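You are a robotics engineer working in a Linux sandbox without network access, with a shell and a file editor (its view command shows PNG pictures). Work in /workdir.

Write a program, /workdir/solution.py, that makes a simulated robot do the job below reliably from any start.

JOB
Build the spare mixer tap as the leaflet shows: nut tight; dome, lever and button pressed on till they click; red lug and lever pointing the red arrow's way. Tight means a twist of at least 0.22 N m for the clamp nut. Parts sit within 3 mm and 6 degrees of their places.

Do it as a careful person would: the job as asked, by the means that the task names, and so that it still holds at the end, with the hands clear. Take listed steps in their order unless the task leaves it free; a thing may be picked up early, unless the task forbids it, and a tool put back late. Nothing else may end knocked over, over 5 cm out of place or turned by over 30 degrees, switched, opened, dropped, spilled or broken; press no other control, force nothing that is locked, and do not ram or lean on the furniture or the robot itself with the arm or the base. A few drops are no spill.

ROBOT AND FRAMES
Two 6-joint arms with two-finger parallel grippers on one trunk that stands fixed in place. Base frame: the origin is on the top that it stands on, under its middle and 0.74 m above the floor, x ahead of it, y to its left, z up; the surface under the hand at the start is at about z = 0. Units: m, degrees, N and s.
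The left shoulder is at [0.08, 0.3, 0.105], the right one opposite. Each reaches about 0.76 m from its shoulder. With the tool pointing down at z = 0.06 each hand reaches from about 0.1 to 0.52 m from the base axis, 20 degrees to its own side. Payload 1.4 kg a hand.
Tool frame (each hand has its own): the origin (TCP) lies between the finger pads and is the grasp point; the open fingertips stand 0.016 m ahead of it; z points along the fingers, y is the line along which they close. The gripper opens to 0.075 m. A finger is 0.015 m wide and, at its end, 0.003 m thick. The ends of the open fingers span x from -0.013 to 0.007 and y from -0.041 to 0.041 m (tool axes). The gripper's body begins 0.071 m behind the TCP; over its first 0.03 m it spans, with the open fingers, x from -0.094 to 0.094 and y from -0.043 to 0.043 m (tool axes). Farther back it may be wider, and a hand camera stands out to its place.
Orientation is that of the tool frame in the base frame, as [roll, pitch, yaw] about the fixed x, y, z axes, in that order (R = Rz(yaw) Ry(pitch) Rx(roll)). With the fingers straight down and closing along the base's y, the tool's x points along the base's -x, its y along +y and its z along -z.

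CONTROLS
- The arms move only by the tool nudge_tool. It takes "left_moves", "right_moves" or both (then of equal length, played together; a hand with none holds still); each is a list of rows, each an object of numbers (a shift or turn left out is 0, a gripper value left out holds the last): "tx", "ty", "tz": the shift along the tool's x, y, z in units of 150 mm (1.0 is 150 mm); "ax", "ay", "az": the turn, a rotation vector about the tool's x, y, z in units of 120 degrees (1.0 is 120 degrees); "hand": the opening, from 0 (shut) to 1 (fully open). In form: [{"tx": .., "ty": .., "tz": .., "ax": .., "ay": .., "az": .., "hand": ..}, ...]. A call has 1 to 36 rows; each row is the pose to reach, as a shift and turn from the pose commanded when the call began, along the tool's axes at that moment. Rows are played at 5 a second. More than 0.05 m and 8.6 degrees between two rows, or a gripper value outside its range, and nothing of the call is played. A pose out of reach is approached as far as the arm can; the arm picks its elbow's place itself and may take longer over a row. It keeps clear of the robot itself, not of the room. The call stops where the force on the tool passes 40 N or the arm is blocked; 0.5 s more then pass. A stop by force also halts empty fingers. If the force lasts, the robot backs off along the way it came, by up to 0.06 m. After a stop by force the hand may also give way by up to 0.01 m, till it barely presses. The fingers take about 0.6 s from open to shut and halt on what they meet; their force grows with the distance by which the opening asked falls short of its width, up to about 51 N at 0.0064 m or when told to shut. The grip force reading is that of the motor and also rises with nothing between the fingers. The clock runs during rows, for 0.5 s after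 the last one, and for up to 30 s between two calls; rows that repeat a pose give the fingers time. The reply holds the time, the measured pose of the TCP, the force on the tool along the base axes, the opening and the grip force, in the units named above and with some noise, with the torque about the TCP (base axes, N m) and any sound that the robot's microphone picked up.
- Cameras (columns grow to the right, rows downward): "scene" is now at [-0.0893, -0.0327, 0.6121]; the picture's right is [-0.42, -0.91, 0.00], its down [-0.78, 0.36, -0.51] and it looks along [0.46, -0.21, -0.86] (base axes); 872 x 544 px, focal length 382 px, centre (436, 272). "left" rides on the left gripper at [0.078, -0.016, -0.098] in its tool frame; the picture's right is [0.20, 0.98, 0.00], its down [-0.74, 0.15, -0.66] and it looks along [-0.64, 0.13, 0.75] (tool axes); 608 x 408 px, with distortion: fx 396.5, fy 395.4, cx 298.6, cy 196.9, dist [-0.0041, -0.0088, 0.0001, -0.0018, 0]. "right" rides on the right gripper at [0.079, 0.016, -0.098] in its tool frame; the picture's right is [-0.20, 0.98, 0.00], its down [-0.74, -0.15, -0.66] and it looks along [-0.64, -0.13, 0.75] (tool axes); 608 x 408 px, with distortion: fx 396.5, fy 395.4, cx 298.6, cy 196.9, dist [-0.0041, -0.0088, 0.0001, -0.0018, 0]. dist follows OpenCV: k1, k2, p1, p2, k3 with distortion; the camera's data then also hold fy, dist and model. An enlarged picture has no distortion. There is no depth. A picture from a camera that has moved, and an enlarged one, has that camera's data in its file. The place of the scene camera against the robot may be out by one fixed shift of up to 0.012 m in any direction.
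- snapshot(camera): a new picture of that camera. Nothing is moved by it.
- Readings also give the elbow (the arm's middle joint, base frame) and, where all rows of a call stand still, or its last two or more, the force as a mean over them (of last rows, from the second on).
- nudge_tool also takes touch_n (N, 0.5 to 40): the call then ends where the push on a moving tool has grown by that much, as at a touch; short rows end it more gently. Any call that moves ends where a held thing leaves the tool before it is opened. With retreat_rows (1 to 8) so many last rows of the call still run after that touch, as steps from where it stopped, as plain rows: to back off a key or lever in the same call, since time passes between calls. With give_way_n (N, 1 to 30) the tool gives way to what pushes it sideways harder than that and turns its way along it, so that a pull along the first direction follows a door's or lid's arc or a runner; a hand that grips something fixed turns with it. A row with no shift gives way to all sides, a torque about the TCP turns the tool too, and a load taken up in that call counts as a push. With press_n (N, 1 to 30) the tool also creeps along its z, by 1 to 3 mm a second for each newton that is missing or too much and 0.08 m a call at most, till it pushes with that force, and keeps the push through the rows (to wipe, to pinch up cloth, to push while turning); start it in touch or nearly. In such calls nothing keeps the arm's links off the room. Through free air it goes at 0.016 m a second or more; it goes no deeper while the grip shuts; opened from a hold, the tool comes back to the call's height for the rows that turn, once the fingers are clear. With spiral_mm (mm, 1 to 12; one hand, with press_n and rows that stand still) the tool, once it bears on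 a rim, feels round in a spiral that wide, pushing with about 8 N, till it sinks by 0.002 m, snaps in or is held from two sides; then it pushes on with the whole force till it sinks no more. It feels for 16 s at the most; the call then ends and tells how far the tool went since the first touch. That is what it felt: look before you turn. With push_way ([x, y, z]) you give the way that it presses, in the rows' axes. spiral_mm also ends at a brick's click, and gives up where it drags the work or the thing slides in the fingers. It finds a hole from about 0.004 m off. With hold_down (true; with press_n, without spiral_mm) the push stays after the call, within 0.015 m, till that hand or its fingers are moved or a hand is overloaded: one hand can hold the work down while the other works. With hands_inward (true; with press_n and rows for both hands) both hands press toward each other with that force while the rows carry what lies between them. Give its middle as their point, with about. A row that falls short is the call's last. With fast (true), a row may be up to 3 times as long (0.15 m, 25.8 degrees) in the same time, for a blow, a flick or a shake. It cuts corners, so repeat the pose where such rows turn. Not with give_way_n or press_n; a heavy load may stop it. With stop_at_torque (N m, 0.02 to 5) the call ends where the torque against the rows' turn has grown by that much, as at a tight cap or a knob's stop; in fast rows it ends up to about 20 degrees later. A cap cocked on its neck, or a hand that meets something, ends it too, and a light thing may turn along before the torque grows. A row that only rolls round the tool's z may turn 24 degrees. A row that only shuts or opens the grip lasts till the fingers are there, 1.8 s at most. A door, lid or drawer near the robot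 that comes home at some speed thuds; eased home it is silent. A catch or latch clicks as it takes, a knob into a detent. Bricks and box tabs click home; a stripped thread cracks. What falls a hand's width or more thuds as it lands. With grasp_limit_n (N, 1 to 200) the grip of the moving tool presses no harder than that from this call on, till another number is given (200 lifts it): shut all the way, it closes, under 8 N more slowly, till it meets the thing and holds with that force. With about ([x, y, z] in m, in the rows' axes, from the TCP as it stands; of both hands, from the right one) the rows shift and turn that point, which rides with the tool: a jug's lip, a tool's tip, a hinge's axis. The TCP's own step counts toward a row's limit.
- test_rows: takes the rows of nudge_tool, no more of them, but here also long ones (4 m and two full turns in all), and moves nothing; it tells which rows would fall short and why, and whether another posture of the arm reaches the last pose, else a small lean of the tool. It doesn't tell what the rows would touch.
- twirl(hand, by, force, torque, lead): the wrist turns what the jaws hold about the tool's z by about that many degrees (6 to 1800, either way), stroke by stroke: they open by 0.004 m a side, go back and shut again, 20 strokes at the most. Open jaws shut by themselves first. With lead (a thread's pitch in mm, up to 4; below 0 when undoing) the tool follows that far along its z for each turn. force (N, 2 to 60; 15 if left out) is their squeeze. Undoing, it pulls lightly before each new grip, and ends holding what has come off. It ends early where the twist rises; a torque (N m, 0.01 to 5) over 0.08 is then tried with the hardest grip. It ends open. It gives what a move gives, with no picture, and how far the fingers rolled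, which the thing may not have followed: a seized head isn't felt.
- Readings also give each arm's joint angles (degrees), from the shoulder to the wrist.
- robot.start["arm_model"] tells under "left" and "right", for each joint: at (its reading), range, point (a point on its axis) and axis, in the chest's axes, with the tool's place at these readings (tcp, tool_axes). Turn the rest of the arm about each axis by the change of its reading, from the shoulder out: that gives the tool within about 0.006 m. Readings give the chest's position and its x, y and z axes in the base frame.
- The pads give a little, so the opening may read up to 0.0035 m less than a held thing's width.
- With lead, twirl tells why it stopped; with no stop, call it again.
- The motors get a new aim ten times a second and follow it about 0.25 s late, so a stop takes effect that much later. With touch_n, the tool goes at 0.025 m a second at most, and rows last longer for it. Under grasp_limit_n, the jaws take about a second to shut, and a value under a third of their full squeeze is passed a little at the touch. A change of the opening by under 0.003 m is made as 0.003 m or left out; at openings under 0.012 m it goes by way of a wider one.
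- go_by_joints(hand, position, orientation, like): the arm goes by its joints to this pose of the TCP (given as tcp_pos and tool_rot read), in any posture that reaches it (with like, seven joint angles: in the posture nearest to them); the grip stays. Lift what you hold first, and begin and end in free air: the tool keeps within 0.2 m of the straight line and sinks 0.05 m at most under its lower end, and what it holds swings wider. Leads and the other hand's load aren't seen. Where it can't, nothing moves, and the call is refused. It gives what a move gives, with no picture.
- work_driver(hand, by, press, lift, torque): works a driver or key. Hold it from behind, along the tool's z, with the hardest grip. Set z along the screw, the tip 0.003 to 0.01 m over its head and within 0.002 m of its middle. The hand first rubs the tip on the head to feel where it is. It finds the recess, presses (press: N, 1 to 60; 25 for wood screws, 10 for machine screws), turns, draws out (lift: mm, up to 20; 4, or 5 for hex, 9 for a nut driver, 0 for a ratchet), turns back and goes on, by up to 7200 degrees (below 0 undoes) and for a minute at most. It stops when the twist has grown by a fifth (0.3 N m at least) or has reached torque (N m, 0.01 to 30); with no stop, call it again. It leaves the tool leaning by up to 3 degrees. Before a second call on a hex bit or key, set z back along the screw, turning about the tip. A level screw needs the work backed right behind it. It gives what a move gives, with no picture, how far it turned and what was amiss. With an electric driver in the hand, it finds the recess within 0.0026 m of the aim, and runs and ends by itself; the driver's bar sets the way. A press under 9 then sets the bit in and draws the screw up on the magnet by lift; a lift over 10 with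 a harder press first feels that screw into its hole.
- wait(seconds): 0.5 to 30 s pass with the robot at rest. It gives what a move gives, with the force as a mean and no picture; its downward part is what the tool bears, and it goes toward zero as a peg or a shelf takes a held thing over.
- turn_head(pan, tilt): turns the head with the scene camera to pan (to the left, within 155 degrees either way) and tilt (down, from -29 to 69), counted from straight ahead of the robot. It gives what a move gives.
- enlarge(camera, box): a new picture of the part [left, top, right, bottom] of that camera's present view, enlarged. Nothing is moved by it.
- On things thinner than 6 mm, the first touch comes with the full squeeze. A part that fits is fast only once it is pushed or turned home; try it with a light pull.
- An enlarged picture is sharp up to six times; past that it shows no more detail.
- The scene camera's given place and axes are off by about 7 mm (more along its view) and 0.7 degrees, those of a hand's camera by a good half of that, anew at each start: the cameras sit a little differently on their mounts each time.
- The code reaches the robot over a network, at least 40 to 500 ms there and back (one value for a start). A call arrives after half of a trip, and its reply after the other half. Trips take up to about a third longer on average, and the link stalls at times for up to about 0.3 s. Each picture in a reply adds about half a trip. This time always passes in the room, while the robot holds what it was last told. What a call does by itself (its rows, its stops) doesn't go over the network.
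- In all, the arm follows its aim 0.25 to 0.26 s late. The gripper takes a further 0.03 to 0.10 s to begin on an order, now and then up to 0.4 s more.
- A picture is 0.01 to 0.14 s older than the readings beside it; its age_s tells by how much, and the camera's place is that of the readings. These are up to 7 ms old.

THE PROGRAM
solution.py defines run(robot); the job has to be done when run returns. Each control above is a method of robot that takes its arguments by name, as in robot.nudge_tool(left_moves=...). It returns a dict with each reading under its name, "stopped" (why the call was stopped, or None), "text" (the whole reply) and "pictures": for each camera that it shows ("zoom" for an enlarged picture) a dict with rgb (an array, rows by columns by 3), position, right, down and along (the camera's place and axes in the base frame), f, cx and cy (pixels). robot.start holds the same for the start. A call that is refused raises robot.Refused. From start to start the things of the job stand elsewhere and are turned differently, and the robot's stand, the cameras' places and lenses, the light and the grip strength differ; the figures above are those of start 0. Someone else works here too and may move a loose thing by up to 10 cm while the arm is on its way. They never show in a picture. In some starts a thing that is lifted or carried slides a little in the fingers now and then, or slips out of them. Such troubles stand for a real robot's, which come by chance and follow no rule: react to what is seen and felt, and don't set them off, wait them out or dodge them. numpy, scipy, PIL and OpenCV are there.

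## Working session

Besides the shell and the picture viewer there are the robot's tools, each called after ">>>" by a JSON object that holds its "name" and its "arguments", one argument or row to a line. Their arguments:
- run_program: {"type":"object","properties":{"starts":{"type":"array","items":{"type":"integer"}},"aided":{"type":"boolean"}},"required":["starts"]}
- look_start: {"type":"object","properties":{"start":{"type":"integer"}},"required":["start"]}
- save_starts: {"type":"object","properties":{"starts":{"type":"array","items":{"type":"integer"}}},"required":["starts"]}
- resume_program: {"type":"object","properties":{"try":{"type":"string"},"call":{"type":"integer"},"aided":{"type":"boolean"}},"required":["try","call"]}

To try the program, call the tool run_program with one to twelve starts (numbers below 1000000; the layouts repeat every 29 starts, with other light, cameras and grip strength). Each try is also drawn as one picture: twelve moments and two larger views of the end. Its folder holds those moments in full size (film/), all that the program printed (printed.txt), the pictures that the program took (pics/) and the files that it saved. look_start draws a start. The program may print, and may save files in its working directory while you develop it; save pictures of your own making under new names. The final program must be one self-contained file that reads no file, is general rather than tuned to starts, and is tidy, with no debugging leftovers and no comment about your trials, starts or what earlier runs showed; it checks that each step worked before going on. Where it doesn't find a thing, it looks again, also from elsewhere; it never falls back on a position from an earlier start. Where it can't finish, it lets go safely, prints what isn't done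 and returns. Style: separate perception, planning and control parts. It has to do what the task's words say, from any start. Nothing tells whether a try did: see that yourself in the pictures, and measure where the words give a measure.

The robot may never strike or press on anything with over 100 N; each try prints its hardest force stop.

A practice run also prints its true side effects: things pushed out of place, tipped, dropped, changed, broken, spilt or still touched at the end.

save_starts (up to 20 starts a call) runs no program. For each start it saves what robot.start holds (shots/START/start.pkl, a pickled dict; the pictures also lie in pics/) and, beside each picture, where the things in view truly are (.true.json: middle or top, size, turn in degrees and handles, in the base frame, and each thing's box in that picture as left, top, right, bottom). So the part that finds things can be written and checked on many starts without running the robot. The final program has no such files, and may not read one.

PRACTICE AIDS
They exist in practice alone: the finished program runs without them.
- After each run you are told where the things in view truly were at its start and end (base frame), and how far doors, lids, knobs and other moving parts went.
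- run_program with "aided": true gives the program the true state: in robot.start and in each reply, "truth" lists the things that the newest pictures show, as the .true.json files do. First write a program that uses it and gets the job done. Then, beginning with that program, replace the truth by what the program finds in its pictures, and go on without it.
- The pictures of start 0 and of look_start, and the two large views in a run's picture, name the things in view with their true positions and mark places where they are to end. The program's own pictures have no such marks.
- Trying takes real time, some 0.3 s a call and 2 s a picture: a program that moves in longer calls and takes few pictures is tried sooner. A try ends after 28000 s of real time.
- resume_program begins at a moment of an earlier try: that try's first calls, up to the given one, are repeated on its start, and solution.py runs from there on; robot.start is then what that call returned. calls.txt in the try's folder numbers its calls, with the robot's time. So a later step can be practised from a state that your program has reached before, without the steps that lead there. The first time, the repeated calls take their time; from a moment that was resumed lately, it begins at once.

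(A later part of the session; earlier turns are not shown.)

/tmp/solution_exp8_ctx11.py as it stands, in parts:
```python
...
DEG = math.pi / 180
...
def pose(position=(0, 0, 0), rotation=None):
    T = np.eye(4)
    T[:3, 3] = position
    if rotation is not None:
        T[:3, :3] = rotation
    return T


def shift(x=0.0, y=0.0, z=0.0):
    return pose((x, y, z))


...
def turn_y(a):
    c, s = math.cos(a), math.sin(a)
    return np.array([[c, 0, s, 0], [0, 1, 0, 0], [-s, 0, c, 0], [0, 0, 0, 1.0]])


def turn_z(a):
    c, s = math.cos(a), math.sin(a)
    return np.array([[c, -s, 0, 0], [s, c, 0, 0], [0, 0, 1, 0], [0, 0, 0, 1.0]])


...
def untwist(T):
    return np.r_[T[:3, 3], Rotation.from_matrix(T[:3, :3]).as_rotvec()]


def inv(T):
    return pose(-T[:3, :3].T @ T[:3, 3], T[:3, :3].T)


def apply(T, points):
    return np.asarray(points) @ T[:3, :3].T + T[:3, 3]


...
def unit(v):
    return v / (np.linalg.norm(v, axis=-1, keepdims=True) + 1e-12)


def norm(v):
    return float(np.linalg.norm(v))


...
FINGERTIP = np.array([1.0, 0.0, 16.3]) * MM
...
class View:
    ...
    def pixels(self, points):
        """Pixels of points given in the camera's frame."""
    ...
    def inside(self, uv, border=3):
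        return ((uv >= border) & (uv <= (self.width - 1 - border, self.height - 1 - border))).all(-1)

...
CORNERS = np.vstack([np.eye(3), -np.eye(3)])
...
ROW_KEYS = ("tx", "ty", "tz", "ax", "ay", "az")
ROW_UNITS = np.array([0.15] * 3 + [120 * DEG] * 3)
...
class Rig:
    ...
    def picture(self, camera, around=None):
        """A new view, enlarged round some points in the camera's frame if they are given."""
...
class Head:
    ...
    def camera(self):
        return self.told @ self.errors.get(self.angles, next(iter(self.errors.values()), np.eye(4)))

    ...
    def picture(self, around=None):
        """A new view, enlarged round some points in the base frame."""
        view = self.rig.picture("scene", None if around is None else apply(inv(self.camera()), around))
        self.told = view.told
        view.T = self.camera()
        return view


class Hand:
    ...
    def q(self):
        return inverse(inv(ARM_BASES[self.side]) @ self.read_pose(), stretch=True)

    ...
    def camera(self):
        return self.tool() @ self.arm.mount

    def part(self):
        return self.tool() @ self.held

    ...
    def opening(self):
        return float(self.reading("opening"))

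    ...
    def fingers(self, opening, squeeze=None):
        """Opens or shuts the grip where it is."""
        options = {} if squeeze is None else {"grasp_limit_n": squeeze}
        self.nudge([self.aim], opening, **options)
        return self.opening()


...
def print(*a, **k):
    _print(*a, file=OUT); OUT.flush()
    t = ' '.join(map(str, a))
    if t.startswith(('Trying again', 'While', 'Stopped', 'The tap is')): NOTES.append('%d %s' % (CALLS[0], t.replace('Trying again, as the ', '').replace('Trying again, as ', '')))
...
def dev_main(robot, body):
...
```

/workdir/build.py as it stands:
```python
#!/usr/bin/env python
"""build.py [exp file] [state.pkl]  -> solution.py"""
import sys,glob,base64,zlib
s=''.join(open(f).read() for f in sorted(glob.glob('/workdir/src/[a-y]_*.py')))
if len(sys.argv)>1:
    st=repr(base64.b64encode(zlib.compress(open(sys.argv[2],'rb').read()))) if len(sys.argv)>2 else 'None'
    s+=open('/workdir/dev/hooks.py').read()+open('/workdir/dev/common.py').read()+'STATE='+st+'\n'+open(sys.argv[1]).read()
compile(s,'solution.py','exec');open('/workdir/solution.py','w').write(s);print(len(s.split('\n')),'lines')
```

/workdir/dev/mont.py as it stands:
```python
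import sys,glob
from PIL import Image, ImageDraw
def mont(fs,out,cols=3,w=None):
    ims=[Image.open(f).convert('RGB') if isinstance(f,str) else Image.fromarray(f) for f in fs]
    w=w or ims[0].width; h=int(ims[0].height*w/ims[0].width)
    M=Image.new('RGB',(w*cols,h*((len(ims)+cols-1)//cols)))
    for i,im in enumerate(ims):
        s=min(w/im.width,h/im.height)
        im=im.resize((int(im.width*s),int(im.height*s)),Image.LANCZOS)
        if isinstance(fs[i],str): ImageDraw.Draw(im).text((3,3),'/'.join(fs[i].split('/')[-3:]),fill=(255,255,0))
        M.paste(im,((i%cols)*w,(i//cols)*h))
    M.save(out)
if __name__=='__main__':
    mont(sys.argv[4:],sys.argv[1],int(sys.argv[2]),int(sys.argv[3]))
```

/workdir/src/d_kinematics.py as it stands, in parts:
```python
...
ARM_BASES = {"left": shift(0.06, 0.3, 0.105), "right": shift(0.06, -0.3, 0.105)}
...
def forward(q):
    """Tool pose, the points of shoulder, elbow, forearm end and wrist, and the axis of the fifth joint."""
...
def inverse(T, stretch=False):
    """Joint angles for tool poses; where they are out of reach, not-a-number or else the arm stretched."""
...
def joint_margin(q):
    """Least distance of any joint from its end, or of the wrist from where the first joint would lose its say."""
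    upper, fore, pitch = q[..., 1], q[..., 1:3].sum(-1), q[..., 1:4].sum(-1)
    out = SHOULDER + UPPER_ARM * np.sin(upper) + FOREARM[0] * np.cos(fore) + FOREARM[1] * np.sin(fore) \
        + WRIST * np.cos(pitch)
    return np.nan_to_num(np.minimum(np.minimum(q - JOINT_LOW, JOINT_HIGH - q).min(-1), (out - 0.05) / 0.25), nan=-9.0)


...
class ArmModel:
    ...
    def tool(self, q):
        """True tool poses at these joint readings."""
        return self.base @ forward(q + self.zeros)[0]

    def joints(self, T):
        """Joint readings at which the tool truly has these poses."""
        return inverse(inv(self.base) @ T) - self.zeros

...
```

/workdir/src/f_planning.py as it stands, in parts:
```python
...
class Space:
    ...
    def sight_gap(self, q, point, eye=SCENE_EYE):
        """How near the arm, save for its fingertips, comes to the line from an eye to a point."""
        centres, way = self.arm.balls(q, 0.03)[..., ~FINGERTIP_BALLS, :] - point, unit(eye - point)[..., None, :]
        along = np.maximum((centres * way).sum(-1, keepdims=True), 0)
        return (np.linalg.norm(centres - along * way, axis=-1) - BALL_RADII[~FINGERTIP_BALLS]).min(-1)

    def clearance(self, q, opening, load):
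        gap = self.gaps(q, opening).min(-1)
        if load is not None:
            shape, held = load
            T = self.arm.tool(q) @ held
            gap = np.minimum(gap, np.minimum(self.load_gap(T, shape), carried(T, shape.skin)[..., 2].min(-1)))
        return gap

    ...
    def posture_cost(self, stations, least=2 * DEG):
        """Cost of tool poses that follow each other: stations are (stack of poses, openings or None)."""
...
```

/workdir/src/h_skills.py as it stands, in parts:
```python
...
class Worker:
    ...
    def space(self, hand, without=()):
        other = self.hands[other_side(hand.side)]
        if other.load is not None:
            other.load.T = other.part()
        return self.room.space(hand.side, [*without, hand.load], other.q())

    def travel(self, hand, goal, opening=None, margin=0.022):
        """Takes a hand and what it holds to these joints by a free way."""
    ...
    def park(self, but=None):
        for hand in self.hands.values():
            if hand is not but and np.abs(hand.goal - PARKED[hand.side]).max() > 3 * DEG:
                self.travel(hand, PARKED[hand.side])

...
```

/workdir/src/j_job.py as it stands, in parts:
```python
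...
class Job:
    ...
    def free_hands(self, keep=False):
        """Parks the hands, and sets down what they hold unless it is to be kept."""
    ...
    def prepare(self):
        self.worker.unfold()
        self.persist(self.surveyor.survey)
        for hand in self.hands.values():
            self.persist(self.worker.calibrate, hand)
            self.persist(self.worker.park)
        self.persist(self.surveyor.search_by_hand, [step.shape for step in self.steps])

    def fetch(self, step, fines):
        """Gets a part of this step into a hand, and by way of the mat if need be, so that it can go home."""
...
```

```bash
cd /workdir; cat src/c_vision.py; cat dev/hooks.py; cat dev/exp8.py; cat dev/exp9.py; cat dev/exp10.py
```

```text
# ======================================================================================
# PERCEPTION: pictures, and fitting the outline of a known shape to their edges
# ======================================================================================

class View:
    """A picture with its lens; T is the camera's pose in the base frame as far as it is known, and fingers are
    the (mesh, pose in the camera's frame) of those that stand before a hand's camera."""

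    def __init__(self, picture):
        self.rgb = np.ascontiguousarray(picture["rgb"][:, :, :3]).astype(np.uint8)
        self.height, self.width = self.rgb.shape[:2]
        self.focal = np.array([picture["f"], picture.get("fy", picture["f"])], float)
        self.centre = np.array([picture["cx"], picture["cy"]], float) - 0.5
        self.dist = np.array(picture.get("dist", np.zeros(5)), float)
        u, _, vt = np.linalg.svd(np.array([picture["right"], picture["down"], picture["along"]], float).T)
        self.T = self.told = pose(picture["position"], u @ vt)
        self.fingers, self._slopes = [], None

    def pixels(self, points):
        """Pixels of points given in the camera's frame."""
        xy = points[..., :2] / np.maximum(points[..., 2:], 1e-3)
        if self.dist.any():
            k1, k2, p1, p2, k3 = self.dist
            x, y = xy[..., 0], xy[..., 1]
            r2 = np.minimum(x * x + y * y, 1.5)
            gain = 1 + r2 * (k1 + r2 * (k2 + r2 * k3))
            xy = np.stack([x * gain + 2 * p1 * x * y + p2 * (r2 + 2 * x * x),
                           y * gain + 2 * p2 * x * y + p1 * (r2 + 2 * y * y)], -1)
        return xy * self.focal + self.centre

    def project(self, points):
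        return self.pixels(apply(inv(self.T), points))

    def inside(self, uv, border=3):
        return ((uv >= border) & (uv <= (self.width - 1 - border, self.height - 1 - border))).all(-1)

    def on_plane(self, uv, height):
        """Base-frame points at that height which show at these pixels."""
        xy = (np.asarray(uv, float) - self.centre) / self.focal
        rays = np.concatenate([xy, np.ones_like(xy[..., :1])], -1) @ self.T[:3, :3].T
        return self.T[:3, 3] + rays * (height - self.T[2, 3]) / np.minimum(rays[..., 2:], -1e-3)

    def slopes(self):
        """Colour gradients along x and y, and the size of the grain in them."""
        if self._slopes is None:
            smooth = cv2.GaussianBlur(np.sqrt(self.rgb.astype(np.float32) + 12) * 20, (0, 0), 0.9)
            gx, gy = (cv2.Scharr(smooth, -1, dx, 1 - dx, scale=1 / 32) for dx in (1, 0))
            grain = max(0.25, float(np.median(np.linalg.norm(gx[::5, ::5], axis=2))))
            self._slopes = gx, gy, grain
        return self._slopes

    def edges_across(self, uv, normals, reach):
        """For each point the offsets and strengths (0 to 1) of the edges along its normal."""
        gx, gy, grain = self.slopes()
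        steps = np.arange(-reach - 1, reach + 2, dtype=np.float32)
        where = (uv[:, None] + normals[:, None] * steps[:, None]).astype(np.float32)
        sx, sy = (cv2.remap(g, where, None, cv2.INTER_LINEAR) for g in (gx, gy))
        nx, ny = normals[:, 0, None, None], normals[:, 1, None, None]
        across = np.linalg.norm(sx * nx + sy * ny, axis=2)
        along = np.linalg.norm(sx * ny - sy * nx, axis=2)[:, 1:-1]
        before, here, after = across[:, :-2], across[:, 1:-1], across[:, 2:]
        peak = (here >= before) & (here > after)
        offsets = steps[1:-1] + np.where(peak, 0.5 * (before - after) / np.minimum(before - 2 * here + after, -1e-6), 0)
        clear = np.maximum(here - 1.5 * along - grain, 0)
        return offsets, peak * clear / (clear + 4 * grain)


class Trace:
    """Points on the visible outline of a mesh at pose T (camera frame), evenly spaced in the picture."""

    def __init__(self, view, mesh, T, blockers=(), count=260):
        eye = inv(T)[:3, 3]
        pairs = mesh.outline(eye)
        ends = apply(T, mesh.vertices[pairs])
        ahead = (ends[:, :, 2] > 0.02).any(1)
        pairs, ends = pairs[ahead], ends[ahead]
        depth = np.maximum(ends[:, :, 2].mean(1), 0.05)
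        span = np.linalg.norm(np.cross(ends[:, 1] - ends[:, 0], unit(ends.mean(1))), axis=1) / depth * view.focal[0]
        total = np.r_[0, np.cumsum(span)]
        spacing = min(max(total[-1] / (1.6 * count), 1.5), 9.0)
        marks = np.arange(spacing / 2, total[-1], spacing)
        k = np.searchsorted(total, marks) - 1
        self.pairs, self.share = pairs[k], ((marks - total[k]) / span[k])[:, None]
        points = apply(T, self.points(mesh))
        keep = view.inside(view.pixels(points)) & (points[:, 2] > 0.02)
        for other, where in ((mesh, T), *blockers):
            back = inv(where)
            if keep.any():
                keep[keep] = ~other.hides(back[:3, 3], apply(back, points[keep]))
        self.pairs, self.share, points = self.pairs[keep], self.share[keep], points[keep]
        self.uv = view.pixels(points)
        run = unit(mesh.vertices[self.pairs[:, 1]] - mesh.vertices[self.pairs[:, 0]]) @ T[:3, :3].T
        tangents = unit(view.pixels(points + 1e-4 * run) - self.uv)
        self.normals = np.c_[-tangents[:, 1], tangents[:, 0]]
        self.spacing = spacing

    def points(self, mesh):
        return mesh.vertices[self.pairs[:, 0]] * (1 - self.share) + mesh.vertices[self.pairs[:, 1]] * self.share


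class Fit:
    """Adjusts parameters until the outlines of meshes lie on the edges in pictures.

    scene(x) gives (view, mesh, pose in the camera's frame) for each thing to be matched; spread is how far
    each parameter is expected to lie from zero; blockers are (mesh, pose) that only hide things, by view if
    there are several.
    """

    def __init__(self, scene, spread, blockers=(), start=None):
        self.scene, self.spread, self.blockers = scene, np.array(spread, float), blockers
        self.x = np.zeros(len(spread)) if start is None else np.array(start, float)
        self.information = np.diag(self.spread ** -2)
        self.support, self.supports, self.count = 0.0, [], 0

    def _linearise(self):
        things = self.scene(self.x)
        traces = [Trace(view, mesh, T, self.blockers[view] if isinstance(self.blockers, dict) else self.blockers)
                  for view, mesh, T in things]
        columns = []
        for step in np.eye(len(self.x)) * 1e-5:
            columns.append(np.vstack([view.pixels(apply(T, trace.points(mesh))) - trace.uv
                                      for (view, mesh, T), trace in zip(self.scene(self.x + step), traces)]) / 1e-5)
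        return things, traces, np.stack(columns, -1)

    def slide(self, reach):
        """Finds the shift in the (one) picture that best lays the outlines on its edges, and takes it up."""
        things, traces, motion = self._linearise()
        if len(motion) < 12:
            return self
        gx, gy, grain = things[0][0].slopes()
        scale = max(1, int(reach / 22))
        size = np.sqrt((gx ** 2 + gy ** 2).sum(2))
        weight = 1 / (size + 5 * grain) ** 2
        field = np.dstack([((gx ** 2 - gy ** 2).sum(2)) * weight, 2 * (gx * gy).sum(2) * weight])
        field = cv2.GaussianBlur(field, (0, 0), 0.8 + 0.7 * scale)[::scale, ::scale]
        r = int(reach / scale) + 1
        field = np.pad(field, ((r, r + 1), (r, r + 1), (0, 0)))
        uv = np.round(np.vstack([t.uv for t in traces]) / scale).astype(int)
        nx, ny = np.vstack([t.normals for t in traces]).T
        score = np.zeros((2 * r + 1, 2 * r + 1), np.float32)
        for (u, v), way in zip(uv, np.c_[nx * nx - ny * ny, 2 * nx * ny].astype(np.float32)):
            score += field[v:v + 2 * r + 1, u:u + 2 * r + 1] @ way
        rows, cols = np.mgrid[-r:r + 1, -r:r + 1]
        best = np.unravel_index(np.argmax(score * (1 - 0.15 * (rows ** 2 + cols ** 2) / r ** 2)), score.shape)
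        J = motion.reshape(-1, len(self.x))
        wanted = np.tile([cols[best] * scale, rows[best] * scale], len(uv))
        self.x += np.linalg.solve(J.T @ J / len(J) + np.diag(self.spread ** -2), J.T @ wanted / len(J))
        return self

    def settle(self, reach=6.0, finest=0.7):
        """Draws the outlines onto the nearest edges, first loosely and then tightly."""
        prior = np.diag(self.spread ** -2)
        width = reach / 2
        while True:
            things, traces, motion = self._linearise()
            if len(motion) < 12:
                self.support, self.supports, self.count = 0.0, [0.0] * len(things), 0
                return self
            J = np.einsum("nk,nkp->np", np.vstack([t.normals for t in traces]), motion)
            found = [view.edges_across(t.uv, t.normals, int(3 * width + 2)) for (view, _, _), t in zip(things, traces)
                     if len(t.uv)]
            offsets, strength = (np.vstack(f) for f in zip(*found))
            step = np.zeros(len(self.x))
            for sigma in np.maximum(width * np.array([1, 1, 0.85, 0.7, 0.6, 0.5]), finest):
                miss = offsets - (J @ step)[:, None]
                odds = strength * np.exp(-0.5 * (miss / sigma) ** 2)
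                trust = odds / (odds.sum(1, keepdims=True) + 0.12)
                weight = trust.sum(1) / (sigma ** 2 * 12)
                self.information = J.T @ (J * weight[:, None]) + prior
                pull = J.T @ ((trust * miss).sum(1) / (sigma ** 2 * 12)) - prior @ (self.x + step)
                step += np.linalg.solve(self.information, pull)
            self.x += step
            if width <= 1.5 * finest:
                break
            width *= 0.55
        miss = np.abs(offsets - (J @ step)[:, None])
        hit = ((miss < 1.8 * finest) & (strength > 0.2)).any(1)
        parts = np.split(hit, np.cumsum([len(t.uv) for t in traces])[:-1])
        self.support, self.count = float(hit.mean()), int(hit.sum())
        self.supports = [float(p.mean()) if len(p) else 0.0 for p in parts]
        self.traces, self.hits = traces, parts
        return self


# ---------------- development hooks ----------------
import pickle, base64, zlib, traceback, time
np.set_printoptions(precision=2, suppress=True, linewidth=200)
LOG = []; CALLS = [0]; NOTES = []
OUT = open('out.txt', 'w'); _print = print
def print(*a, **k):
    _print(*a, file=OUT); OUT.flush()
    t = ' '.join(map(str, a))
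    if t.startswith(('Trying again', 'While', 'Stopped', 'The tap is')): NOTES.append('%d %s' % (CALLS[0], t.replace('Trying again, as the ', '').replace('Trying again, as ', '')))
SHAPES = {s.name: s for s in (BOARD, GASKET, PLATE, SPOUT, RING, CARTRIDGE, NUT, DOME, LEVER, BUTTON, STAND, LEAFLET, REST)}
U6 = np.r_[[1e3] * 3, [1 / DEG] * 3]
_call = Rig.call
def _logged(self, name, **a):
    r = _call(self, name, **a); CALLS[0] += 1
    e = {k: v for k, v in r.items() if k != 'pictures'}
    LOG.append(dict(n=CALLS[0], name=name, args=a, r=e))
    for c, p in r.get('pictures', {}).items():
        q = dict(p); q['rgb'] = cv2.imencode('.png', p['rgb'])[1]; LOG[-1]['pic'] = q
    x = [l for l in r['text'].split('\n') if l and not l.startswith(('left_', 'right_', 'chest', 'head', 'time', 'right joints', 'left joints', 'truth'))]
    if r['stopped'] or (x and name not in ('snapshot', 'enlarge')): print('  [%d %.1f] %s %s' % (CALLS[0], r['time_s'], r['stopped'], ' | '.join(x)[:300]))
    if self.readings['time_s'] > LIMIT: raise RuntimeError('dev time limit')
    return r
LIMIT = 1400
Rig.call = _logged
_pic = Hand.picture
def _picture(self, around=None):
    v = _pic(self, around); v.n = CALLS[0]
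    LOG[-1].update(C=v.T, side=self.side, mount=self.arm.mount, q=self.q(), opening=self.opening(), world=world_of(WORKER[0]))
    return v
Hand.picture = _picture
WORKER = [None]
def world_of(w):
    return dict(things=[(t.shape.name, t.T, t.fitted) for t in w.room.things],
                loads={s: (w.room.things.index(h.load), h.held) for s, h in w.hands.items() if h.load in w.room.things})
def draw_fit(tag, *fits):
    view = fits[0].scene(fits[0].x)[0][0]; im = view.rgb.copy()
    for f in fits:
        for t, hits in zip(getattr(f, 'traces', []), getattr(f, 'hits', [])):
            for p, h in zip(t.uv, hits):
                cv2.circle(im, (int(p[0] * 8), int(p[1] * 8)), 9, (0, 255, 255) if h else (255, 0, 255), -1, cv2.LINE_AA, 3)
    cv2.putText(im, '%d %s %s' % (CALLS[0], tag, ' '.join('%.2f' % f.support for f in fits)), (4, 18), 0, .6, (255, 255, 0), 2)
    cv2.imwrite('fit_%03d_%s.jpg' % (CALLS[0], tag), im[:, :, ::-1])
def wrap_fn(name, after):
    f = globals()[name]
    def g(*a, **k):
        r = f(*a, **k); after(r, *a, **k); return r
    globals()[name] = g
def wrap_method(cls, name, after=None, before=None):
    f = getattr(cls, name)
    def g(*a, **k):
        if before: before(*a, **k)
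        r = f(*a, **k)
        if after: after(r, *a, **k)
        return r
    setattr(cls, name, g)
def now(): return '[%d %.0fs]' % (CALLS[0], WORKER[0].rig.readings['time_s'])
wrap_fn('sight_board', lambda r, *a: (print(now(), 'board', '%.2f' % r[1].support, r[1].count, r[1].x * U6), draw_fit('board', r[1])))
wrap_fn('best_front', lambda r, v, p, *a: (print(now(), 'front', p.shape.name, '%.2f' % r[1].support, r[1].count, r[0][:3, 3] * 1e3, '%.0f %.0f' % (yaw_of(r[0]) / DEG, tilt_of(r[0]) / DEG), r[1].x * U6), draw_fit('front', r[1])))
wrap_fn('find_mount', lambda r, told, views: print(now(), 'mount', offset(told, r) * U6))
def save_state(w, tag):
    sv = JOB[0].surveyor
    st = dict(calls=CALLS[0], world=world_of(w), lost=[t.lost for t in w.room.things], room={k: v for k, v in w.room.__dict__.items() if k not in ('things', 'board', 'arms')},
              walls=w.room.walls, mat=w.room.mat, head={k: v for k, v in w.head.__dict__.items() if k != 'rig'}, done=JOB[0].done,
              surveyor=dict(mat_points=sv.mat_points, cells=sv.cells,odds=sv.odds),
              lenses={k: dict(v.__dict__, rgb=None, _slopes=None) for k, v in w.rig.lenses.items()},
              hands={s: ({k: v for k, v in h.__dict__.items() if k not in ('rig', 'arm', 'load')}, h.arm.__dict__) for s, h in w.hands.items()})
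    pickle.dump(st, open('state_%03d_%s.pkl' % (CALLS[0], tag.replace(' ', '_')), 'wb'))
def load_state(w, blob):
    st = pickle.loads(zlib.decompress(base64.b64decode(blob))); CALLS[0] = st['calls']
    w.room.things = [Thing(SHAPES[n], T, f) for n, T, f in st['world']['things']]
    for t, l in zip(w.room.things, st['lost']): t.lost = l
    w.room.__dict__.update(st['room']); w.room.board = w.room.all(BOARD, True)[0]
    JOB[0].surveyor.__dict__.update(st['surveyor']); JOB[0].done = st['done']
    for k, d in st['lenses'].items():
        w.rig.lenses[k] = object.__new__(View); w.rig.lenses[k].__dict__.update(d)
    w.head.__dict__.update(st['head'])
    for s, (h, a) in st['hands'].items():
        w.hands[s].__dict__.update(h); w.hands[s].arm.__dict__.update(a)
    for s, (i, h) in st['world']['loads'].items(): w.hands[s].load, w.hands[s].held = w.room.things[i], h
TRUE_SHAPES = {'mixer tap body': BOARD, 'deck gasket': GASKET, 'deck plate': PLATE, 'swivel spout': SPOUT, 'bearing ring': RING, 'tap cartridge': CARTRIDGE, 'clamp nut': NUT, 'dome cover': DOME, 'steel lever': LEVER, 'lever button': BUTTON, 'spout stand': STAND, 'leaflet': LEAFLET, 'plate rest': REST}
def truths(r):
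    t = r.get('truth', []); return t['things'] if isinstance(t, dict) else t
def thing_of(t):
    sh = TRUE_SHAPES[t['name']]; yaw = t['yaw'] * DEG
    R = turn_z(yaw if sh in (STAND, REST) else yaw + 90 * DEG if sh is LEAFLET else yaw - 90 * DEG)
    mid = sh.middle
    if sh is SPOUT:
        mid = np.array([.0855, 0, .063]); R = R @ (turn_y(t['tilt'] * DEG) if t['tilt'] < 60 else turn_x(90 * DEG))
    T = pose(t['centre']) @ R @ pose(-mid)
    if sh is not SPOUT and t['tilt'] < 3: T[2, 3] = t['foot_top_z'][0]
    return Thing(sh, T)
def show_truth(w, name=None):
    r = w.rig.call('snapshot', camera='scene')
    for t in truths(r):
        if t['name'] in TRUE_SHAPES and (name is None or TRUE_SHAPES[t['name']].name == name): print('   truth', t['name'], t['centre'], t['yaw'], t['tilt'], t['foot_top_z'], {k: v for k, v in t.items() if k not in ('name', 'centre', 'yaw', 'tilt', 'foot_top_z', 'box', 'size')})
def state(h, tag=''):
    print('  ', now(), tag, 'miss', offset(h.arm.tool(h.goal), h.tool()) * U6, 'F', h.reading('force'), 'M', h.reading('moment'), 'op %.1f' % (h.opening() * 1e3), h.reading('gripper_force'))
JOB=[None]
def dev_main(robot, body):
    if STATE:
        dummy = dict(rgb=np.zeros((4, 4, 3), np.uint8), f=1, cx=1, cy=1, right=(1, 0, 0), down=(0, 1, 0), along=(0, 0, 1), position=(0, 0, 0))
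        robot.start['pictures'] = {k: dummy for k in ('left', 'right', 'scene')}
    job = JOB[0] = Job(robot); w = WORKER[0] = job.worker
    if STATE:
        load_state(w, STATE)
    try: body(job)
    except Exception: traceback.print_exc(file=OUT); NOTES.append('EXC ' + traceback.format_exc()[-120:])
    pickle.dump(LOG, open('log.pkl', 'wb'))
    OUT.close()
    _print('done', job.done, ' | '.join(NOTES)[:500])

_watch = Head.picture
def _watched(self, around=None):
    v = _watch(self, around); v.n = CALLS[0]; w = WORKER[0]
    LOG[-1].update(C=v.T, side='scene', world=world_of(w), tools={s: (h.tool(), h.opening()) for s, h in w.hands.items()}, qs={s: h.q() for s, h in w.hands.items()})
    return v
Head.picture = _watched
wrap_fn('locate_held',lambda r,*a:(print(now(),'held %.2f'%r[1].support,r[1].count,r[1].x*U6),draw_fit('held',r[1])))
wrap_fn('locate_fit',lambda r,v,b,*a:print(now(),'tap',len(v),offset(b@shift(z=.13),r[0]@shift(z=.13))*U6,r[1] is not None))
wrap_fn('locate_tap',lambda r,v,*a:print(now(),'  tapfit %.2f'%r[1].support,r[1].count,r[1].x*U6))
def _tri(r,a,b,shape,held):
    r=r[0],r[2]
    print(now(),'TRI',shape.name,np.round(r[1].supports,2),r[1].count,r[1].x[:6]*U6,'depth %.2f'%(r[1].x[6]*1e3))
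    if not hasattr(r[1],'traces'): return
    ims=[]
    for k,(view,_,_) in enumerate(r[1].scene(r[1].x)):
        im=view.rgb.copy()
        for p,h in zip(r[1].traces[k].uv,r[1].hits[k]):cv2.circle(im,(int(p[0]*8),int(p[1]*8)),9,(0,255,255) if h else (255,0,255),-1,cv2.LINE_AA,3)
        ims.append(cv2.resize(im,(608,408)))
    cv2.imwrite('fit_%03d_tri.jpg'%CALLS[0],np.hstack(ims)[:,:,::-1])
wrap_fn('triangulate',_tri)
wrap_fn('witness_view',lambda r,*a:print(now(),'witness',None if r is None else r/DEG))
def _surveyed(r,s,*a):
    print('== survey',now(),'lack',[p.shape.name for p in s.lacking()],(s.odds>0).sum(),(s.odds>1).sum())
wrap_method(Surveyor,'survey',_surveyed)
wrap_method(Surveyor,'search_by_hand',_surveyed)
wrap_method(Surveyor,'forget',lambda r,s,t:print('   forget',t.shape.name,t.T[:3,3]*1e3))
wrap_method(Hand,'settle',lambda r,h,*a,**k:state(h,'settled'))
wrap_method(Hand,'fingers',lambda r,h,*a,**k:state(h,'fingers'))
def wrap_static(name,after):
    f=getattr(Worker,name)
    def g(*a,**k):
        r=f(*a,**k);after(r,*a,**k);return r
    setattr(Worker,name,staticmethod(g))
wrap_static('lower',lambda r,h,T,*a,**k:state(h,'lower to %.1f lag %.1f'%(T[2,3]*1e3,r*1e3)))
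wrap_static('bear_down',lambda r,h,T,*a,**k:state(h,'bear %s at %.1f lag %.1f'%(np.array(a),T[2,3]*1e3,r*1e3)))
wrap_static('feel_round',lambda r,h,T,*a,**k:(state(h,'feel %s off %s'%(r,offset(T,h.part())*U6)),NOTES.append('%d feel %s %s'%(CALLS[0],h.load.shape.name[:4],r))))
wrap_method(Hand,'through',lambda r,h,*a,**k:state(h,'travel'))
wrap_static('draw_tight',lambda r,h,*a,**k:state(h,'draw_tight %s'%r))
_follow=Hand.follow
def _followed(self,path,push=0.0,*a,**k):
    _follow(self,path,push,*a,**k)
    if np.linalg.norm((push+np.zeros(6))[:3])>5 or 'stop_at_torque' in k: state(self,'push %.0f'%np.linalg.norm(push[:3]))
Hand.follow=_followed

wrap_fn('locate_on_tap',lambda r,v,b,tap,sh,*a:(print(now(),'ontap',sh.name,'%.2f'%r[1].support,r[1].count,untwist(r[0])*U6),draw_fit('ontap',r[1])))
wrap_fn('plan_carry',lambda r,room,th,*a:print('==',now(),th.shape.name,th.T[:3,3]*1e3,r.side,'%.1f'%r.cost,r.grasp,None if r.spot is None else r.spot[:3,3]*1e3))
wrap_fn('best_spout_yaw',lambda r,*a:print('== spout yaw',r/DEG))
def _tr(w,name):
    if 'truth' in w.rig.readings:
        for t in truths(w.rig.readings):
            if t['name'] in TRUE_SHAPES and TRUE_SHAPES[t['name']].name==name: print('   truth', t['name'], t['centre'], t['yaw'], t['tilt'], t['foot_top_z'])
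wrap_method(Surveyor,'inspect',lambda r,s,th,step,*a:_tr(s.worker,th.shape.name))
wrap_method(Job,'mount',before=lambda j,step:save_state(j.worker,step.shape.name))
wrap_method(Worker,'tighten',before=lambda w,*a:save_state(w,'tighten'))
wrap_method(Worker,'swivel',before=lambda w,sp,st,yaw:print('== swivel',now(),yaw_of(inv(w.room.board.T)@sp.T)/DEG,'to',yaw/DEG))
wrap_method(Worker,'press_on_top',before=lambda w,*a:print('== press on top',now()))
def whole(job):
    try:
        if not STATE: job.prepare()
        job.build(); print('The tap is built.')
    except Trouble as trouble: job.give_up(trouble)

def _seated(home,w,h,step,home0):
    print('   BIAS',step.shape.name,'felt',offset(home0,h.part())*U6)
wrap_method(Worker,'slide_on',_seated)
def run(robot): dev_main(robot,whole)
LIMIT=3000
DROP=[None]
_lc=Rig.call
def _dropping(self,name,**a):
    if DROP[0] is not None and name=='nudge_tool':
        rows=a.get('left_moves') or a.get('right_moves')
        k=DROP[0]
        for i,r in enumerate(rows):
            if i>=k: r['hand']=1.0
        DROP[0]=max(0,k-len(rows))
    return _lc(self,name,**a)
Rig.call=_dropping
def true_things(w):
    r=w.rig.readings; ts=[t for t in truths(r) if t['name'] in TRUE_SHAPES]
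    b=[t for t in ts if t['name']=='mixer tap body'][0]
    B=pose((b['centre'][0],b['centre'][1],0))@turn_z((b['yaw']-90)*DEG)
    return ts,w.room.board.T@inv(B)
def drop(job,step,rng,seen):
    w=job.worker; sv=job.surveyor
    before=sv.look(AHEAD); n0=CALLS[0]
    for t in truths(w.rig.readings): seen[t['name']+str(t['centre'])]=t
    t0=[t['centre'] for t in truths(w.rig.readings) if TRUE_SHAPES.get(t['name']) is step.shape]
    hand=job.fetch(step,{s:np.zeros(len(step.grasps.T)) for s in w.hands}); thing=hand.load
    costs=fitting_costs(w.room.space(hand.side,[thing]),step,w.room.board.T,inv(hand.held)[None],np.array([hand.opening()]),1*DEG)[0]
    q=hand.arm.joints(raised(w.room.board.T,0.012)@shift(z=step.entry+HOVER)@turn_z(step.yaws[costs.argmin()])@inv(hand.held))
    corners=w.space(hand).path(hand.goal,q,hand.opening(),(thing.shape,hand.held))
    rows=sum(max(np.abs(a-b).max()/ROW_TURN,norm(hand.arm.tool(a)[:3,3]-hand.arm.tool(b)[:3,3])/ROW_SHIFT) for a,b in zip(corners,corners[1:]))/0.8
    DROP[0]=int(rng.uniform(0.15,0.85)*rows)
    hand.width=0
    try: hand.through(corners,pace=0.8)
    except Trouble as e: print('drop trouble',e)
    DROP[0]=None; hand.load=None; hand.fingers(FULL_OPENING)
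    w.room.things.remove(thing)
    job.free_hands()
    after=sv.look(AHEAD); n1=CALLS[0]
    ts,X=true_things(w)
    new=[t for t in ts if TRUE_SHAPES[t['name']] is step.shape and all(norm(np.subtract(t['centre'],c))>0.004 for c in t0)]
    rec=dict(shape=step.shape.name,before=n0,after=n1,zoom=None,truth=None,X=X,old=thing.T)
    if not new:
        for ang in LOOKS[1:]:
            sv.look(ang); n1=CALLS[0]
            new=[t for t in truths(w.rig.readings) if TRUE_SHAPES.get(t['name']) is step.shape and all(norm(np.subtract(t['centre'],c))>0.004 for c in t0)]
            if new: rec['side_look']=n1; break
    again=False
    if new:
        t=rec['truth']=new[-1]; c=apply(X,np.array(t['centre']))
        w.head.picture(c+(step.shape.radius+0.025)*CORNERS); rec['zoom']=CALLS[0]
        if t['tilt']<3 and t['foot_top_z'][0]<0.002 and step.shape.radius<0.06:
            th=thing_of(t); th.T=X@th.T; th.T[2,3]=0; w.room.things.append(th); again=True
        else:
            size=np.array(t['size'])*1e3/2 if 'size' in t else np.full(3,step.shape.radius*1e3)
            r=min(step.shape.radius*1e3,45)
            JUNK.append(placed([disc(r,0,t['foot_top_z'][1]*1e3)],pose((c[0],c[1],0)))[0]); ROBOT_SOLIDS.append(JUNK[-1])
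        NOTES.append('%s t%d z%d'%(step.shape.name[:4],t['tilt'],t['foot_top_z'][0]*1e3))
    else: NOTES.append(step.shape.name[:4]+' unseen')
    RECS.append(rec); pickle.dump(RECS,open('drops.pkl','wb'))
    sv.face_board()
    return again
RECS=[];JUNK=[]
def body(job):
    job.prepare(); rng=np.random.default_rng(int(abs(job.room.board.T[0,3])*1e6))
    steps=job.steps; built=rng.random()<0.5
    if built:
        job.steps=steps[:4]; job.point_spout=lambda yaw:None; job.make_way=lambda:None
        job.build()
    order=[steps[k] for k in ((9,5,8,6,7,4) if built else (9,5,8,6,7,4,3,1,0))]
    for step in order:
        for k in range(3):
            try:
                if not drop(job,step,rng,{}) : break
            except Trouble as e:
                print('trouble',e); NOTES.append(step.shape.name[:4]+' T'); DROP[0]=None; job.free_hands()
                try: job.surveyor.check_board()
                except Trouble: return
                break
def run(robot): dev_main(robot,body)
def probe(job):
    w=job.worker; w.unfold(); rng=np.random.default_rng(1); out=[]
    for side,count in (('right',1100),('left',300)):
        h=w.hands[side]; B=ARM_BASES[side]; sg=1 if side=='left' else -1
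        start=np.array([0,0,10,60,0,0])*DEG
        h.through([h.goal,FOLDED,start])
        n=0
        while n<count:
            kind=rng.random()
            if kind<.6:
                a=rng.uniform(-2.4,2.4); r=rng.uniform(.05,.2); p=B[:3,3]*(1,1,0)+(r*math.cos(a),r*math.sin(a),rng.uniform(.015,.2))
            elif kind<.8: p=np.array([rng.uniform(0,.2),rng.uniform(-.25,.25),rng.uniform(.015,.3)])
            else: p=np.array([rng.uniform(-.05,.25),-sg*rng.uniform(.05,.3),rng.uniform(.015,.2)])
            T=pose(p)@tool_axes(rng.uniform(0,6.283),rng.uniform(-40,55)*DEG)@turn_x(rng.normal(0,.1))
            q=inverse(inv(B)@T)
            if not joint_margin(q)>1*DEG: continue
            c=apply(B,ball_centres(q,.075))
            if (c[:,2]-BALL_RADII).min()<-.005: continue
            g=min(distance(BARRED[0],c[:len(HAND_BALLS)],HAND_BALLS[:,3]).min(),distance(BARRED[1],c,BALL_RADII).min())
            if not -.03<g<.035: continue
            s=np.r_[np.linspace(0,.7,9)[1:],np.linspace(.7,1,27)[1:]]
            Q=start+s[:,None]*(q-start); P=B@forward(Q)[0]
            rows=[dict(zip(ROW_KEYS,map(float,untwist(inv(h.aim)@X)/ROW_UNITS))) for X in P]
            try: r=w.rig.robot.test_rows(**{side+'_moves':rows})
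            except w.rig.robot.Refused as e: print('refused',e); n+=1; continue
            out.append((side,Q,r['text'])); n+=1
        h.through([start,FOLDED,PARKED[side]])
    pickle.dump(out,open('probes.pkl','wb'))
def run(robot): dev_main(robot,probe)
```

```bash
cd /workdir; sed -n 1,125p src/d_kinematics.py; grep -n "^def \|^class " src/a_geometry.py; cat dev/lib.py | head -60
```

```text
# ======================================================================================
# KINEMATICS of one arm in the frame of its own base; all functions take stacks of inputs
# ======================================================================================

ARM_BASES = {"left": shift(0.06, 0.3, 0.105), "right": shift(0.06, -0.3, 0.105)}
SHOULDER, UPPER_ARM, FOREARM, WRIST = 0.02, 0.264, (0.245, 0.06), 0.074
TOOL_OFFSET = np.array([0.044, 0.0, 0.1663])
TOOL_AXES = np.array([[0, 0, 1.0], [0, 1, 0], [-1, 0, 0]])
JOINT_LOW = np.array([-140, -80, -68, -88, -88, -118]) * DEG
JOINT_HIGH = np.array([140, 110, 66, 88, 88, 118]) * DEG
JOINT_STIFFNESS = np.array([80, 80, 80, 10, 10, 10.0])


def turns(axis, angles):
    """Stack of rotation matrices about the x (0), y (1) or z (2) axis."""
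    R = np.zeros(np.shape(angles) + (3, 3))
    i, j = (axis + 1) % 3, (axis + 2) % 3
    R[..., axis, axis] = 1
    R[..., i, i] = R[..., j, j] = np.cos(angles)
    R[..., j, i] = np.sin(angles)
    R[..., i, j] = -R[..., j, i]
    return R


def forward(q):
    """Tool pose, the points of shoulder, elbow, forearm end and wrist, and the axis of the fifth joint."""
    swing, upper, fore, pitch = q[..., 0], q[..., 1], q[..., 1:3].sum(-1), q[..., 1:4].sum(-1)
    out = np.cumsum([SHOULDER + 0 * upper, UPPER_ARM * np.sin(upper),
                     FOREARM[0] * np.cos(fore) + FOREARM[1] * np.sin(fore), WRIST * np.cos(pitch)], axis=0)
    high = np.cumsum([0 * upper, UPPER_ARM * np.cos(upper),
                      FOREARM[1] * np.cos(fore) - FOREARM[0] * np.sin(fore), -WRIST * np.sin(pitch)], axis=0)
    points = np.moveaxis(np.stack([out * np.cos(swing), out * np.sin(swing), high], -1), 0, -2)
    link = turns(2, swing) @ turns(1, pitch)
    T = np.zeros(q.shape[:-1] + (4, 4))
    T[..., :3, :3] = link @ turns(2, q[..., 4]) @ turns(0, q[..., 5]) @ TOOL_AXES
    T[..., :3, 3] = points[..., 3, :] + T[..., :3, :3] @ TOOL_OFFSET
    T[..., 3, 3] = 1
    return T, points, link[..., 2]


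def inverse(T, stretch=False):
    """Joint angles for tool poses; where they are out of reach, not-a-number or else the arm stretched."""
    R = T[..., :3, :3]
    wrist = T[..., :3, 3] - R @ TOOL_OFFSET
    swing = np.arctan2(wrist[..., 1], wrist[..., 0])
    M = turns(2, -swing) @ R @ TOOL_AXES.T
    pitch = np.arctan2(-M[..., 2, 0], M[..., 0, 0])
    out = np.hypot(wrist[..., 0], wrist[..., 1]) - SHOULDER - WRIST * np.cos(pitch)
    high = wrist[..., 2] + WRIST * np.sin(pitch)
    fore = math.hypot(*FOREARM)
    cosine = (out ** 2 + high ** 2 - UPPER_ARM ** 2 - fore ** 2) / (2 * UPPER_ARM * fore)
    bend = np.arccos(np.where(np.abs(cosine) <= 1, cosine, 1.0 if stretch else np.nan))
    upper = np.arctan2(out, high) - np.arctan2(fore * np.sin(bend), UPPER_ARM + fore * np.cos(bend))
    elbow = bend - math.pi / 2 + math.atan2(FOREARM[1], FOREARM[0])
    return np.stack([swing, upper, elbow, pitch - upper - elbow, np.arcsin(np.clip(M[..., 1, 0], -1, 1)),
                     np.arctan2(-M[..., 1, 2], M[..., 1, 1])], -1)


def joint_margin(q):
    """Least distance of any joint from its end, or of the wrist from where the first joint would lose its say."""
    upper, fore, pitch = q[..., 1], q[..., 1:3].sum(-1), q[..., 1:4].sum(-1)
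    out = SHOULDER + UPPER_ARM * np.sin(upper) + FOREARM[0] * np.cos(fore) + FOREARM[1] * np.sin(fore) \
        + WRIST * np.cos(pitch)
    return np.nan_to_num(np.minimum(np.minimum(q - JOINT_LOW, JOINT_HIGH - q).min(-1), (out - 0.05) / 0.25), nan=-9.0)


def jacobian(q, point):
    """For each joint, the shift of a point that rides on the tool and the tool's turn (6 x 6)."""
    T, points, fifth = forward(q)
    level = np.stack([-np.sin(q[..., 0]), np.cos(q[..., 0]), 0 * q[..., 0]], -1)
    axes = np.stack([UP + 0 * level, level, level, level, fifth, T[..., :3, 2]], -2)
    levers = point[..., None, :] - np.concatenate([0 * points[..., :1, :], points, points[..., 3:, :]], -2)
    return np.concatenate([np.cross(axes, levers), axes], -1)


def strain(q, wrench):
    """How far the soft joints have to be asked beyond q for a force and a torque at the tool's origin."""
    return jacobian(q, forward(q)[0][..., :3, 3]) @ wrench / JOINT_STIFFNESS


def tool_axes(heading, lean):
    """Tool pose with the fingers down, leaning forward toward the heading."""
    return turn_z(heading) @ turn_y(-lean) @ np.diag([-1.0, 1, -1, 1])


def hand_balls():
    """Balls (x, y, z, radius in metres) that cover the hand, and which finger (-1, 0, 1) moves each."""
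    finger = [(5, 1.3, 15, 1.4), (-4, 1.3, 15, 1.4), (5, 1.6, 9, 1.7), (-9, 1.6, 9, 1.7), (4.5, 2.2, 2, 2.3),
              (-16, 2.2, 2, 2.3), (3.5, 3, -7, 3.1), (-22, 3, -7, 3.1), (2.5, 4.2, -17, 4.3), (-14, 4.2, -17, 4.3),
              (-29, 4.2, -17, 4.3), (0.5, 7.2, -29, 6), (-20, 7, -29, 6), (-39, 7, -29, 6), (-1, 10.5, -42, 8),
              (-28, 10, -42, 8), (-54, 9, -45, 7), (-72, 9, -50, 7), (-3, 13, -59, 10), (-30, 13, -59, 10),
              (-60, 13, -59, 10), (-89, 10, -55, 8)]
    body = [(x, y, -78, 12) for x in (-2, -23, -44, -65, -86) for y in (-34, 0, 34)]
    body += [(-44, 0, -105, 32), (-84, 0, -98, 20), (-44, 0, -140, 32), (5, 0, -121, 10), (30, 0, -119, 13),
             (55, 0, -117, 16), (87, 14, -111, 23), (87, -14, -111, 23)]
    balls = np.array(finger + [(x, -y, z, r) for x, y, z, r in finger] + body) * MM
    return balls, np.repeat([1, -1, 0], [len(finger), len(finger), len(body)])


HAND_BALLS, BALL_FINGER = hand_balls()
CAMERA_BALLS = np.flatnonzero(HAND_BALLS[:, 0] > 0.08)
# Balls on the links: shares of shoulder, elbow, forearm end and wrist, offset along the fifth joint, radius.
LINK_BALLS = np.array([(0.75, 0.25, 0, 0, 0, 0.045), (0.5, 0.5, 0, 0, 0, 0.045), (0.25, 0.75, 0, 0, 0, 0.045),
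                       (0, 1, 0, 0, 0, 0.06), (0, 0.75, 0.25, 0, 0, 0.065), (0, 0.5, 0.5, 0, 0, 0.055),
                       (0, 0.25, 0.75, 0, 0, 0.045), (0, 0, 1, 0, 0, 0.045), (0, 0, 0, 1, 0, 0.04),
                       (0, 0, 0, 1, 0.06, 0.042)])
BALL_RADII = np.r_[HAND_BALLS[:, 3], LINK_BALLS[:, 5]]
SIGHTING_WEIGHTS = 1 / np.array([0.5 * MM] * 3 + [0.0018] * 3)


def hand_ball_centres(T, opening):
    return carried(T, HAND_BALLS[:, :3] + np.multiply.outer(np.multiply.outer(opening, BALL_FINGER), (0, 0.5, 0)))


def ball_centres(q, opening):
    """Centres of the balls that cover hand and links."""
    T, points, fifth = forward(q)
    links = LINK_BALLS[:, :4] @ points + LINK_BALLS[:, 4:5] * fifth[..., None, :]
    return np.concatenate([hand_ball_centres(T, opening), links], -2)


def dip(T, level):
    """How far the fingertips of tools at these poses reach below a level."""
19:def pose(position=(0, 0, 0), rotation=None):
27:def shift(x=0.0, y=0.0, z=0.0):
31:def turn_x(a):
36:def turn_y(a):
41:def turn_z(a):
46:def twist(x):
51:def untwist(T):
55:def inv(T):
59:def apply(T, points):
63:def carried(T, points):
68:def moved(T, x):
74:def offset(A, B):
79:def raised(T, height):
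84:def unit(v):
88:def norm(v):
92:def wrap(a):
96:def yaw_of(T):
100:def tilt_of(T):
104:class Mesh:
156:def loft(loops, drawn=(), caps=True, crease=50 * DEG):
172:def lathe(profile, drawn=(), caps=True, sides=40, crease=50 * DEG):
180:def prism(outline, low, high):
185:def box(x0, x1, y0, y1, z0, z1):
189:def hull(points, crease=25 * DEG):
import glob,json,pickle,sys,time,os
for _f in sorted(glob.glob('/workdir/src/[a-y]_*.py')):
    exec(compile(open(_f).read(),_f,'exec'))
from PIL import Image
from mont import mont
np.set_printoptions(precision=4,suppress=True,linewidth=170)
def load(png):
    j=json.load(open(png[:-4]+'.json'));j['rgb']=np.array(Image.open(png).convert('RGB'));return View(j)
def draw(view,things,scale=1,blockers=(),crop=False,img=None):
    im=cv2.resize(view.rgb,None,fx=scale,fy=scale,interpolation=cv2.INTER_CUBIC) if img is None else img
    allp=[]
    for m,T in things:
        t=Trace(view,m,T,[(a,b) for a,b in things if a is not m]+list(blockers))
        if not len(t.uv):continue
        o,s=view.edges_across(t.uv,t.normals,2);hit=((abs(o)<1.2)&(s>.2)).any(1)
        for p,h in zip(t.uv,hit):
            q=(p+.5)*scale-.5;allp.append(q)
            cv2.circle(im,(int(round(q[0]*8)),int(round(q[1]*8))),8,(0,255,255) if h else (255,0,255),-1,cv2.LINE_AA,3)
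    if crop and allp:
        a=np.maximum(np.min(allp,0)-25,0).astype(int);b=(np.max(allp,0)+25).astype(int);im=im[a[1]:b[1],a[0]:b[0]]
    return np.ascontiguousarray(im)
def bundle(items,build,p0,ps,widths=(4,3,2,1.4,1,.7,.7),pose_s=[.01]*3+[.05]*3,verbose=True,count=500):
    """items: list of dict(view,T,blockers); fits the shape parameters and every pose"""
    p=np.array(p0,float);p0=p.copy();ps=np.array(ps,float);n=len(p)
    for w in widths:
        D=[];cache={}
        for it in items:
            key=it.get('op');bb=build if key is None else build(key)
            if key not in cache:
                m=bb(p);cache[key]=m,[bb(p+np.eye(n)[i]*1e-2) if ps[i]>0 else m for i in range(n)]
            m,ms=cache[key]
            v,T=it['view'],it['T'];t=Trace(v,m,T,it.get('blockers',()),count)
            if len(t.uv)<10: D.append(None);continue
            P=t.points(m)
            Jp=np.stack([((v.pixels(apply(moved(T,s),P))-t.uv)*t.normals).sum(1)/1e-5 for s in np.eye(6)*1e-5],1)
            Js=np.stack([((v.pixels(apply(T,t.points(mm)))-t.uv)*t.normals).sum(1)/1e-2 for mm in ms],1)
            o,s=v.edges_across(t.uv,t.normals,int(3*w+2));D.append([Jp,Js,o,s,np.zeros(6)])
        dp=np.zeros(n);Pp=np.diag(np.maximum(ps,1e-6)**-2.)
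        for k in range(6):
            sig=max(.6,w*(1-.08*k));H=Pp.copy();g=-Pp@(p+dp-p0);keep=[]
            for d,it in zip(D,items):
                if d is None:keep.append(None);continue
                Jp,Js,o,s,dx=d;miss=o-(Jp@dx+Js@dp)[:,None];od=s*np.exp(-.5*(miss/sig)**2);tr=od/(od.sum(1,keepdims=True)+.12)
                W=tr.sum(1)/sig**2/4;r=(tr*miss).sum(1)/sig**2/4
                PP=np.diag(np.array(it.get('s',pose_s))**-2.)
                A=np.linalg.inv(Jp.T@(Jp*W[:,None])+PP);Bm=Jp.T@(Js*W[:,None]);gp=Jp.T@r-PP@dx
                H+=Js.T@(Js*W[:,None])-Bm.T@A@Bm;g+=Js.T@r-Bm.T@A@gp;keep.append((A,Bm,gp))
                it['support']=float(((abs(miss)<1.2)&(s>.2)).any(1).mean())
            st=np.linalg.solve(H,g);dp+=st
            for d,kp in zip(D,keep):
                if d is not None:d[4]+=kp[0]@(kp[2]-kp[1]@st)
        p+=dp
        for d,it in zip(D,items):
            if d is not None:it['T']=moved(it['T'],d[4])
    if verbose:print('p',p.round(2),'\n sd',np.sqrt(np.diag(np.linalg.inv(H))).round(2),'\n support',np.round([it.get('support',0) for it in items],2))
    return p
def tool_of(r,side): return pose(r[side+'_tcp_pos'],Rotation.from_euler('xyz',r[side+'_tool_rot'],degrees=True).as_matrix())
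def things(r):
    t=r['truth'];return t['things'] if isinstance(t,dict) else t
def rectify(view,T,x0,x1,y0,y1,px=4,grid=10,gain=1):
```

```bash
cd /workdir; cp -r src src_c13; cat > dev/exp11.py <<'EOF'
LIMIT=3000
def show(job,step):
    w=job.worker; rng=np.random.default_rng(0)
    hand=job.fetch(step,{s:np.zeros(len(step.grasps.T)) for s in w.hands})
    eye=w.head.camera()[:3,3]; sp=w.space(hand)
    for want in (20,50):
        n=20000; M=np.tile(np.eye(4),(n,1,1)); M[:,:3,:3]=Rotation.random(n,random_state=1).as_matrix(); M[:,:3,3]=rng.uniform((.15,-.2,.22),(.35,.12,.4),(n,3))
        ang=np.arccos(-(M[:,:3,2]*unit(eye-M[:,:3,3])).sum(1))/DEG
        uv=w.rig.lenses['scene'].pixels(apply(inv(w.head.camera()),M[:,:3,3]))
        cost=sp.posture_cost([(M@inv(hand.held),None)],5*DEG)+abs(ang-want)/4+10*np.linalg.norm(eye-M[:,:3,3],axis=1)+99*~w.rig.lenses['scene'].inside(uv,70)
        b=np.argsort(cost)[:60]; q=hand.arm.joints(M[b]@inv(hand.held))
        c=cost[b]+np.where(sp.clearance(q,hand.opening(),(step.shape,hand.held))>.03,0,99)+np.where(sp.sight_gap(q,M[b][:,:3,3].mean(0))>-1,0,9)
        k=c.argmin(); print('show',step.shape.name,c[k],ang[b][k])
        w.travel(hand,q[k]); v=w.head.picture(apply(hand.part(),step.shape.middle)+(step.shape.radius+.012)*CORNERS)
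        RECS.append((step.shape.name,CALLS[0],hand.part(),hand.tool(),hand.opening()))
    job.free_hands()
RECS=[]
def probe(job):
    w=job.worker; rng=np.random.default_rng(1); out=[]; L,R=w.hands['left'],w.hands['right']
    st={'left':np.array([0,-30,15,30,-40,0])*DEG,'right':np.array([0,-30,15,30,40,0])*DEG}
    for s,h in w.hands.items(): w.travel(h,st[s])
    for op in (0.02,0.05):
        for h in (L,R): h.fingers(op)
        n=0
        while n<130:
            P=pose(rng.uniform((.2,-.12,.15),(.42,.12,.35)),Rotation.random(random_state=rng.integers(1e9)).as_matrix())
            A=P@pose(-FINGERTIP)@shift(z=.006)
            B=P@turn_z(rng.choice([90,270])*DEG+rng.normal(0,.2))@turn_y(math.pi+rng.uniform(-1.5,1.5)*(n%2)+rng.normal(0,.2))@pose(-FINGERTIP)@shift(z=.006)
            qa=inverse(inv(ARM_BASES['left'])@A); qb=inverse(inv(ARM_BASES['right'])@B); qb0=inverse(inv(ARM_BASES['right'])@B@shift(z=-.1))
            if not min(joint_margin(q) for q in (qa,qb,qb0))>3*DEG: continue
            s=np.linspace(0,1,11)[1:,None]
            PA=ARM_BASES['left']@forward(np.vstack([st['left']+s*(qa-st['left'])]+[qa]*25))[0]
            PB=np.concatenate([ARM_BASES['right']@forward(st['right']+s*(qb0-st['right']))[0],[B@shift(z=z) for z in np.linspace(-.096,0,25)]])
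            rows={k+'_moves':[dict(zip(ROW_KEYS,map(float,untwist(inv(w.hands[k].aim)@X)/ROW_UNITS))) for X in PP] for k,PP in (('left',PA),('right',PB))}
            n+=1
            try: r=w.rig.robot.test_rows(**rows)
            except w.rig.robot.Refused as e: print('refused',e); continue
            out.append((op,PA,PB,r['text']))
    pickle.dump(out,open('probes.pkl','wb'))
    w.park()
def body(job):
    job.prepare(); probe(job)
    for k in (9,5,6,7,8,1):
        try: show(job,job.steps[k])
        except Trouble as e: print('trouble',e); NOTES.append('T%d'%k); job.free_hands()
        pickle.dump(RECS,open('shows.pkl','wb'))
def run(robot): dev_main(robot,body)
EOF
python build.py dev/exp11.py
```

```text
3124 lines
```

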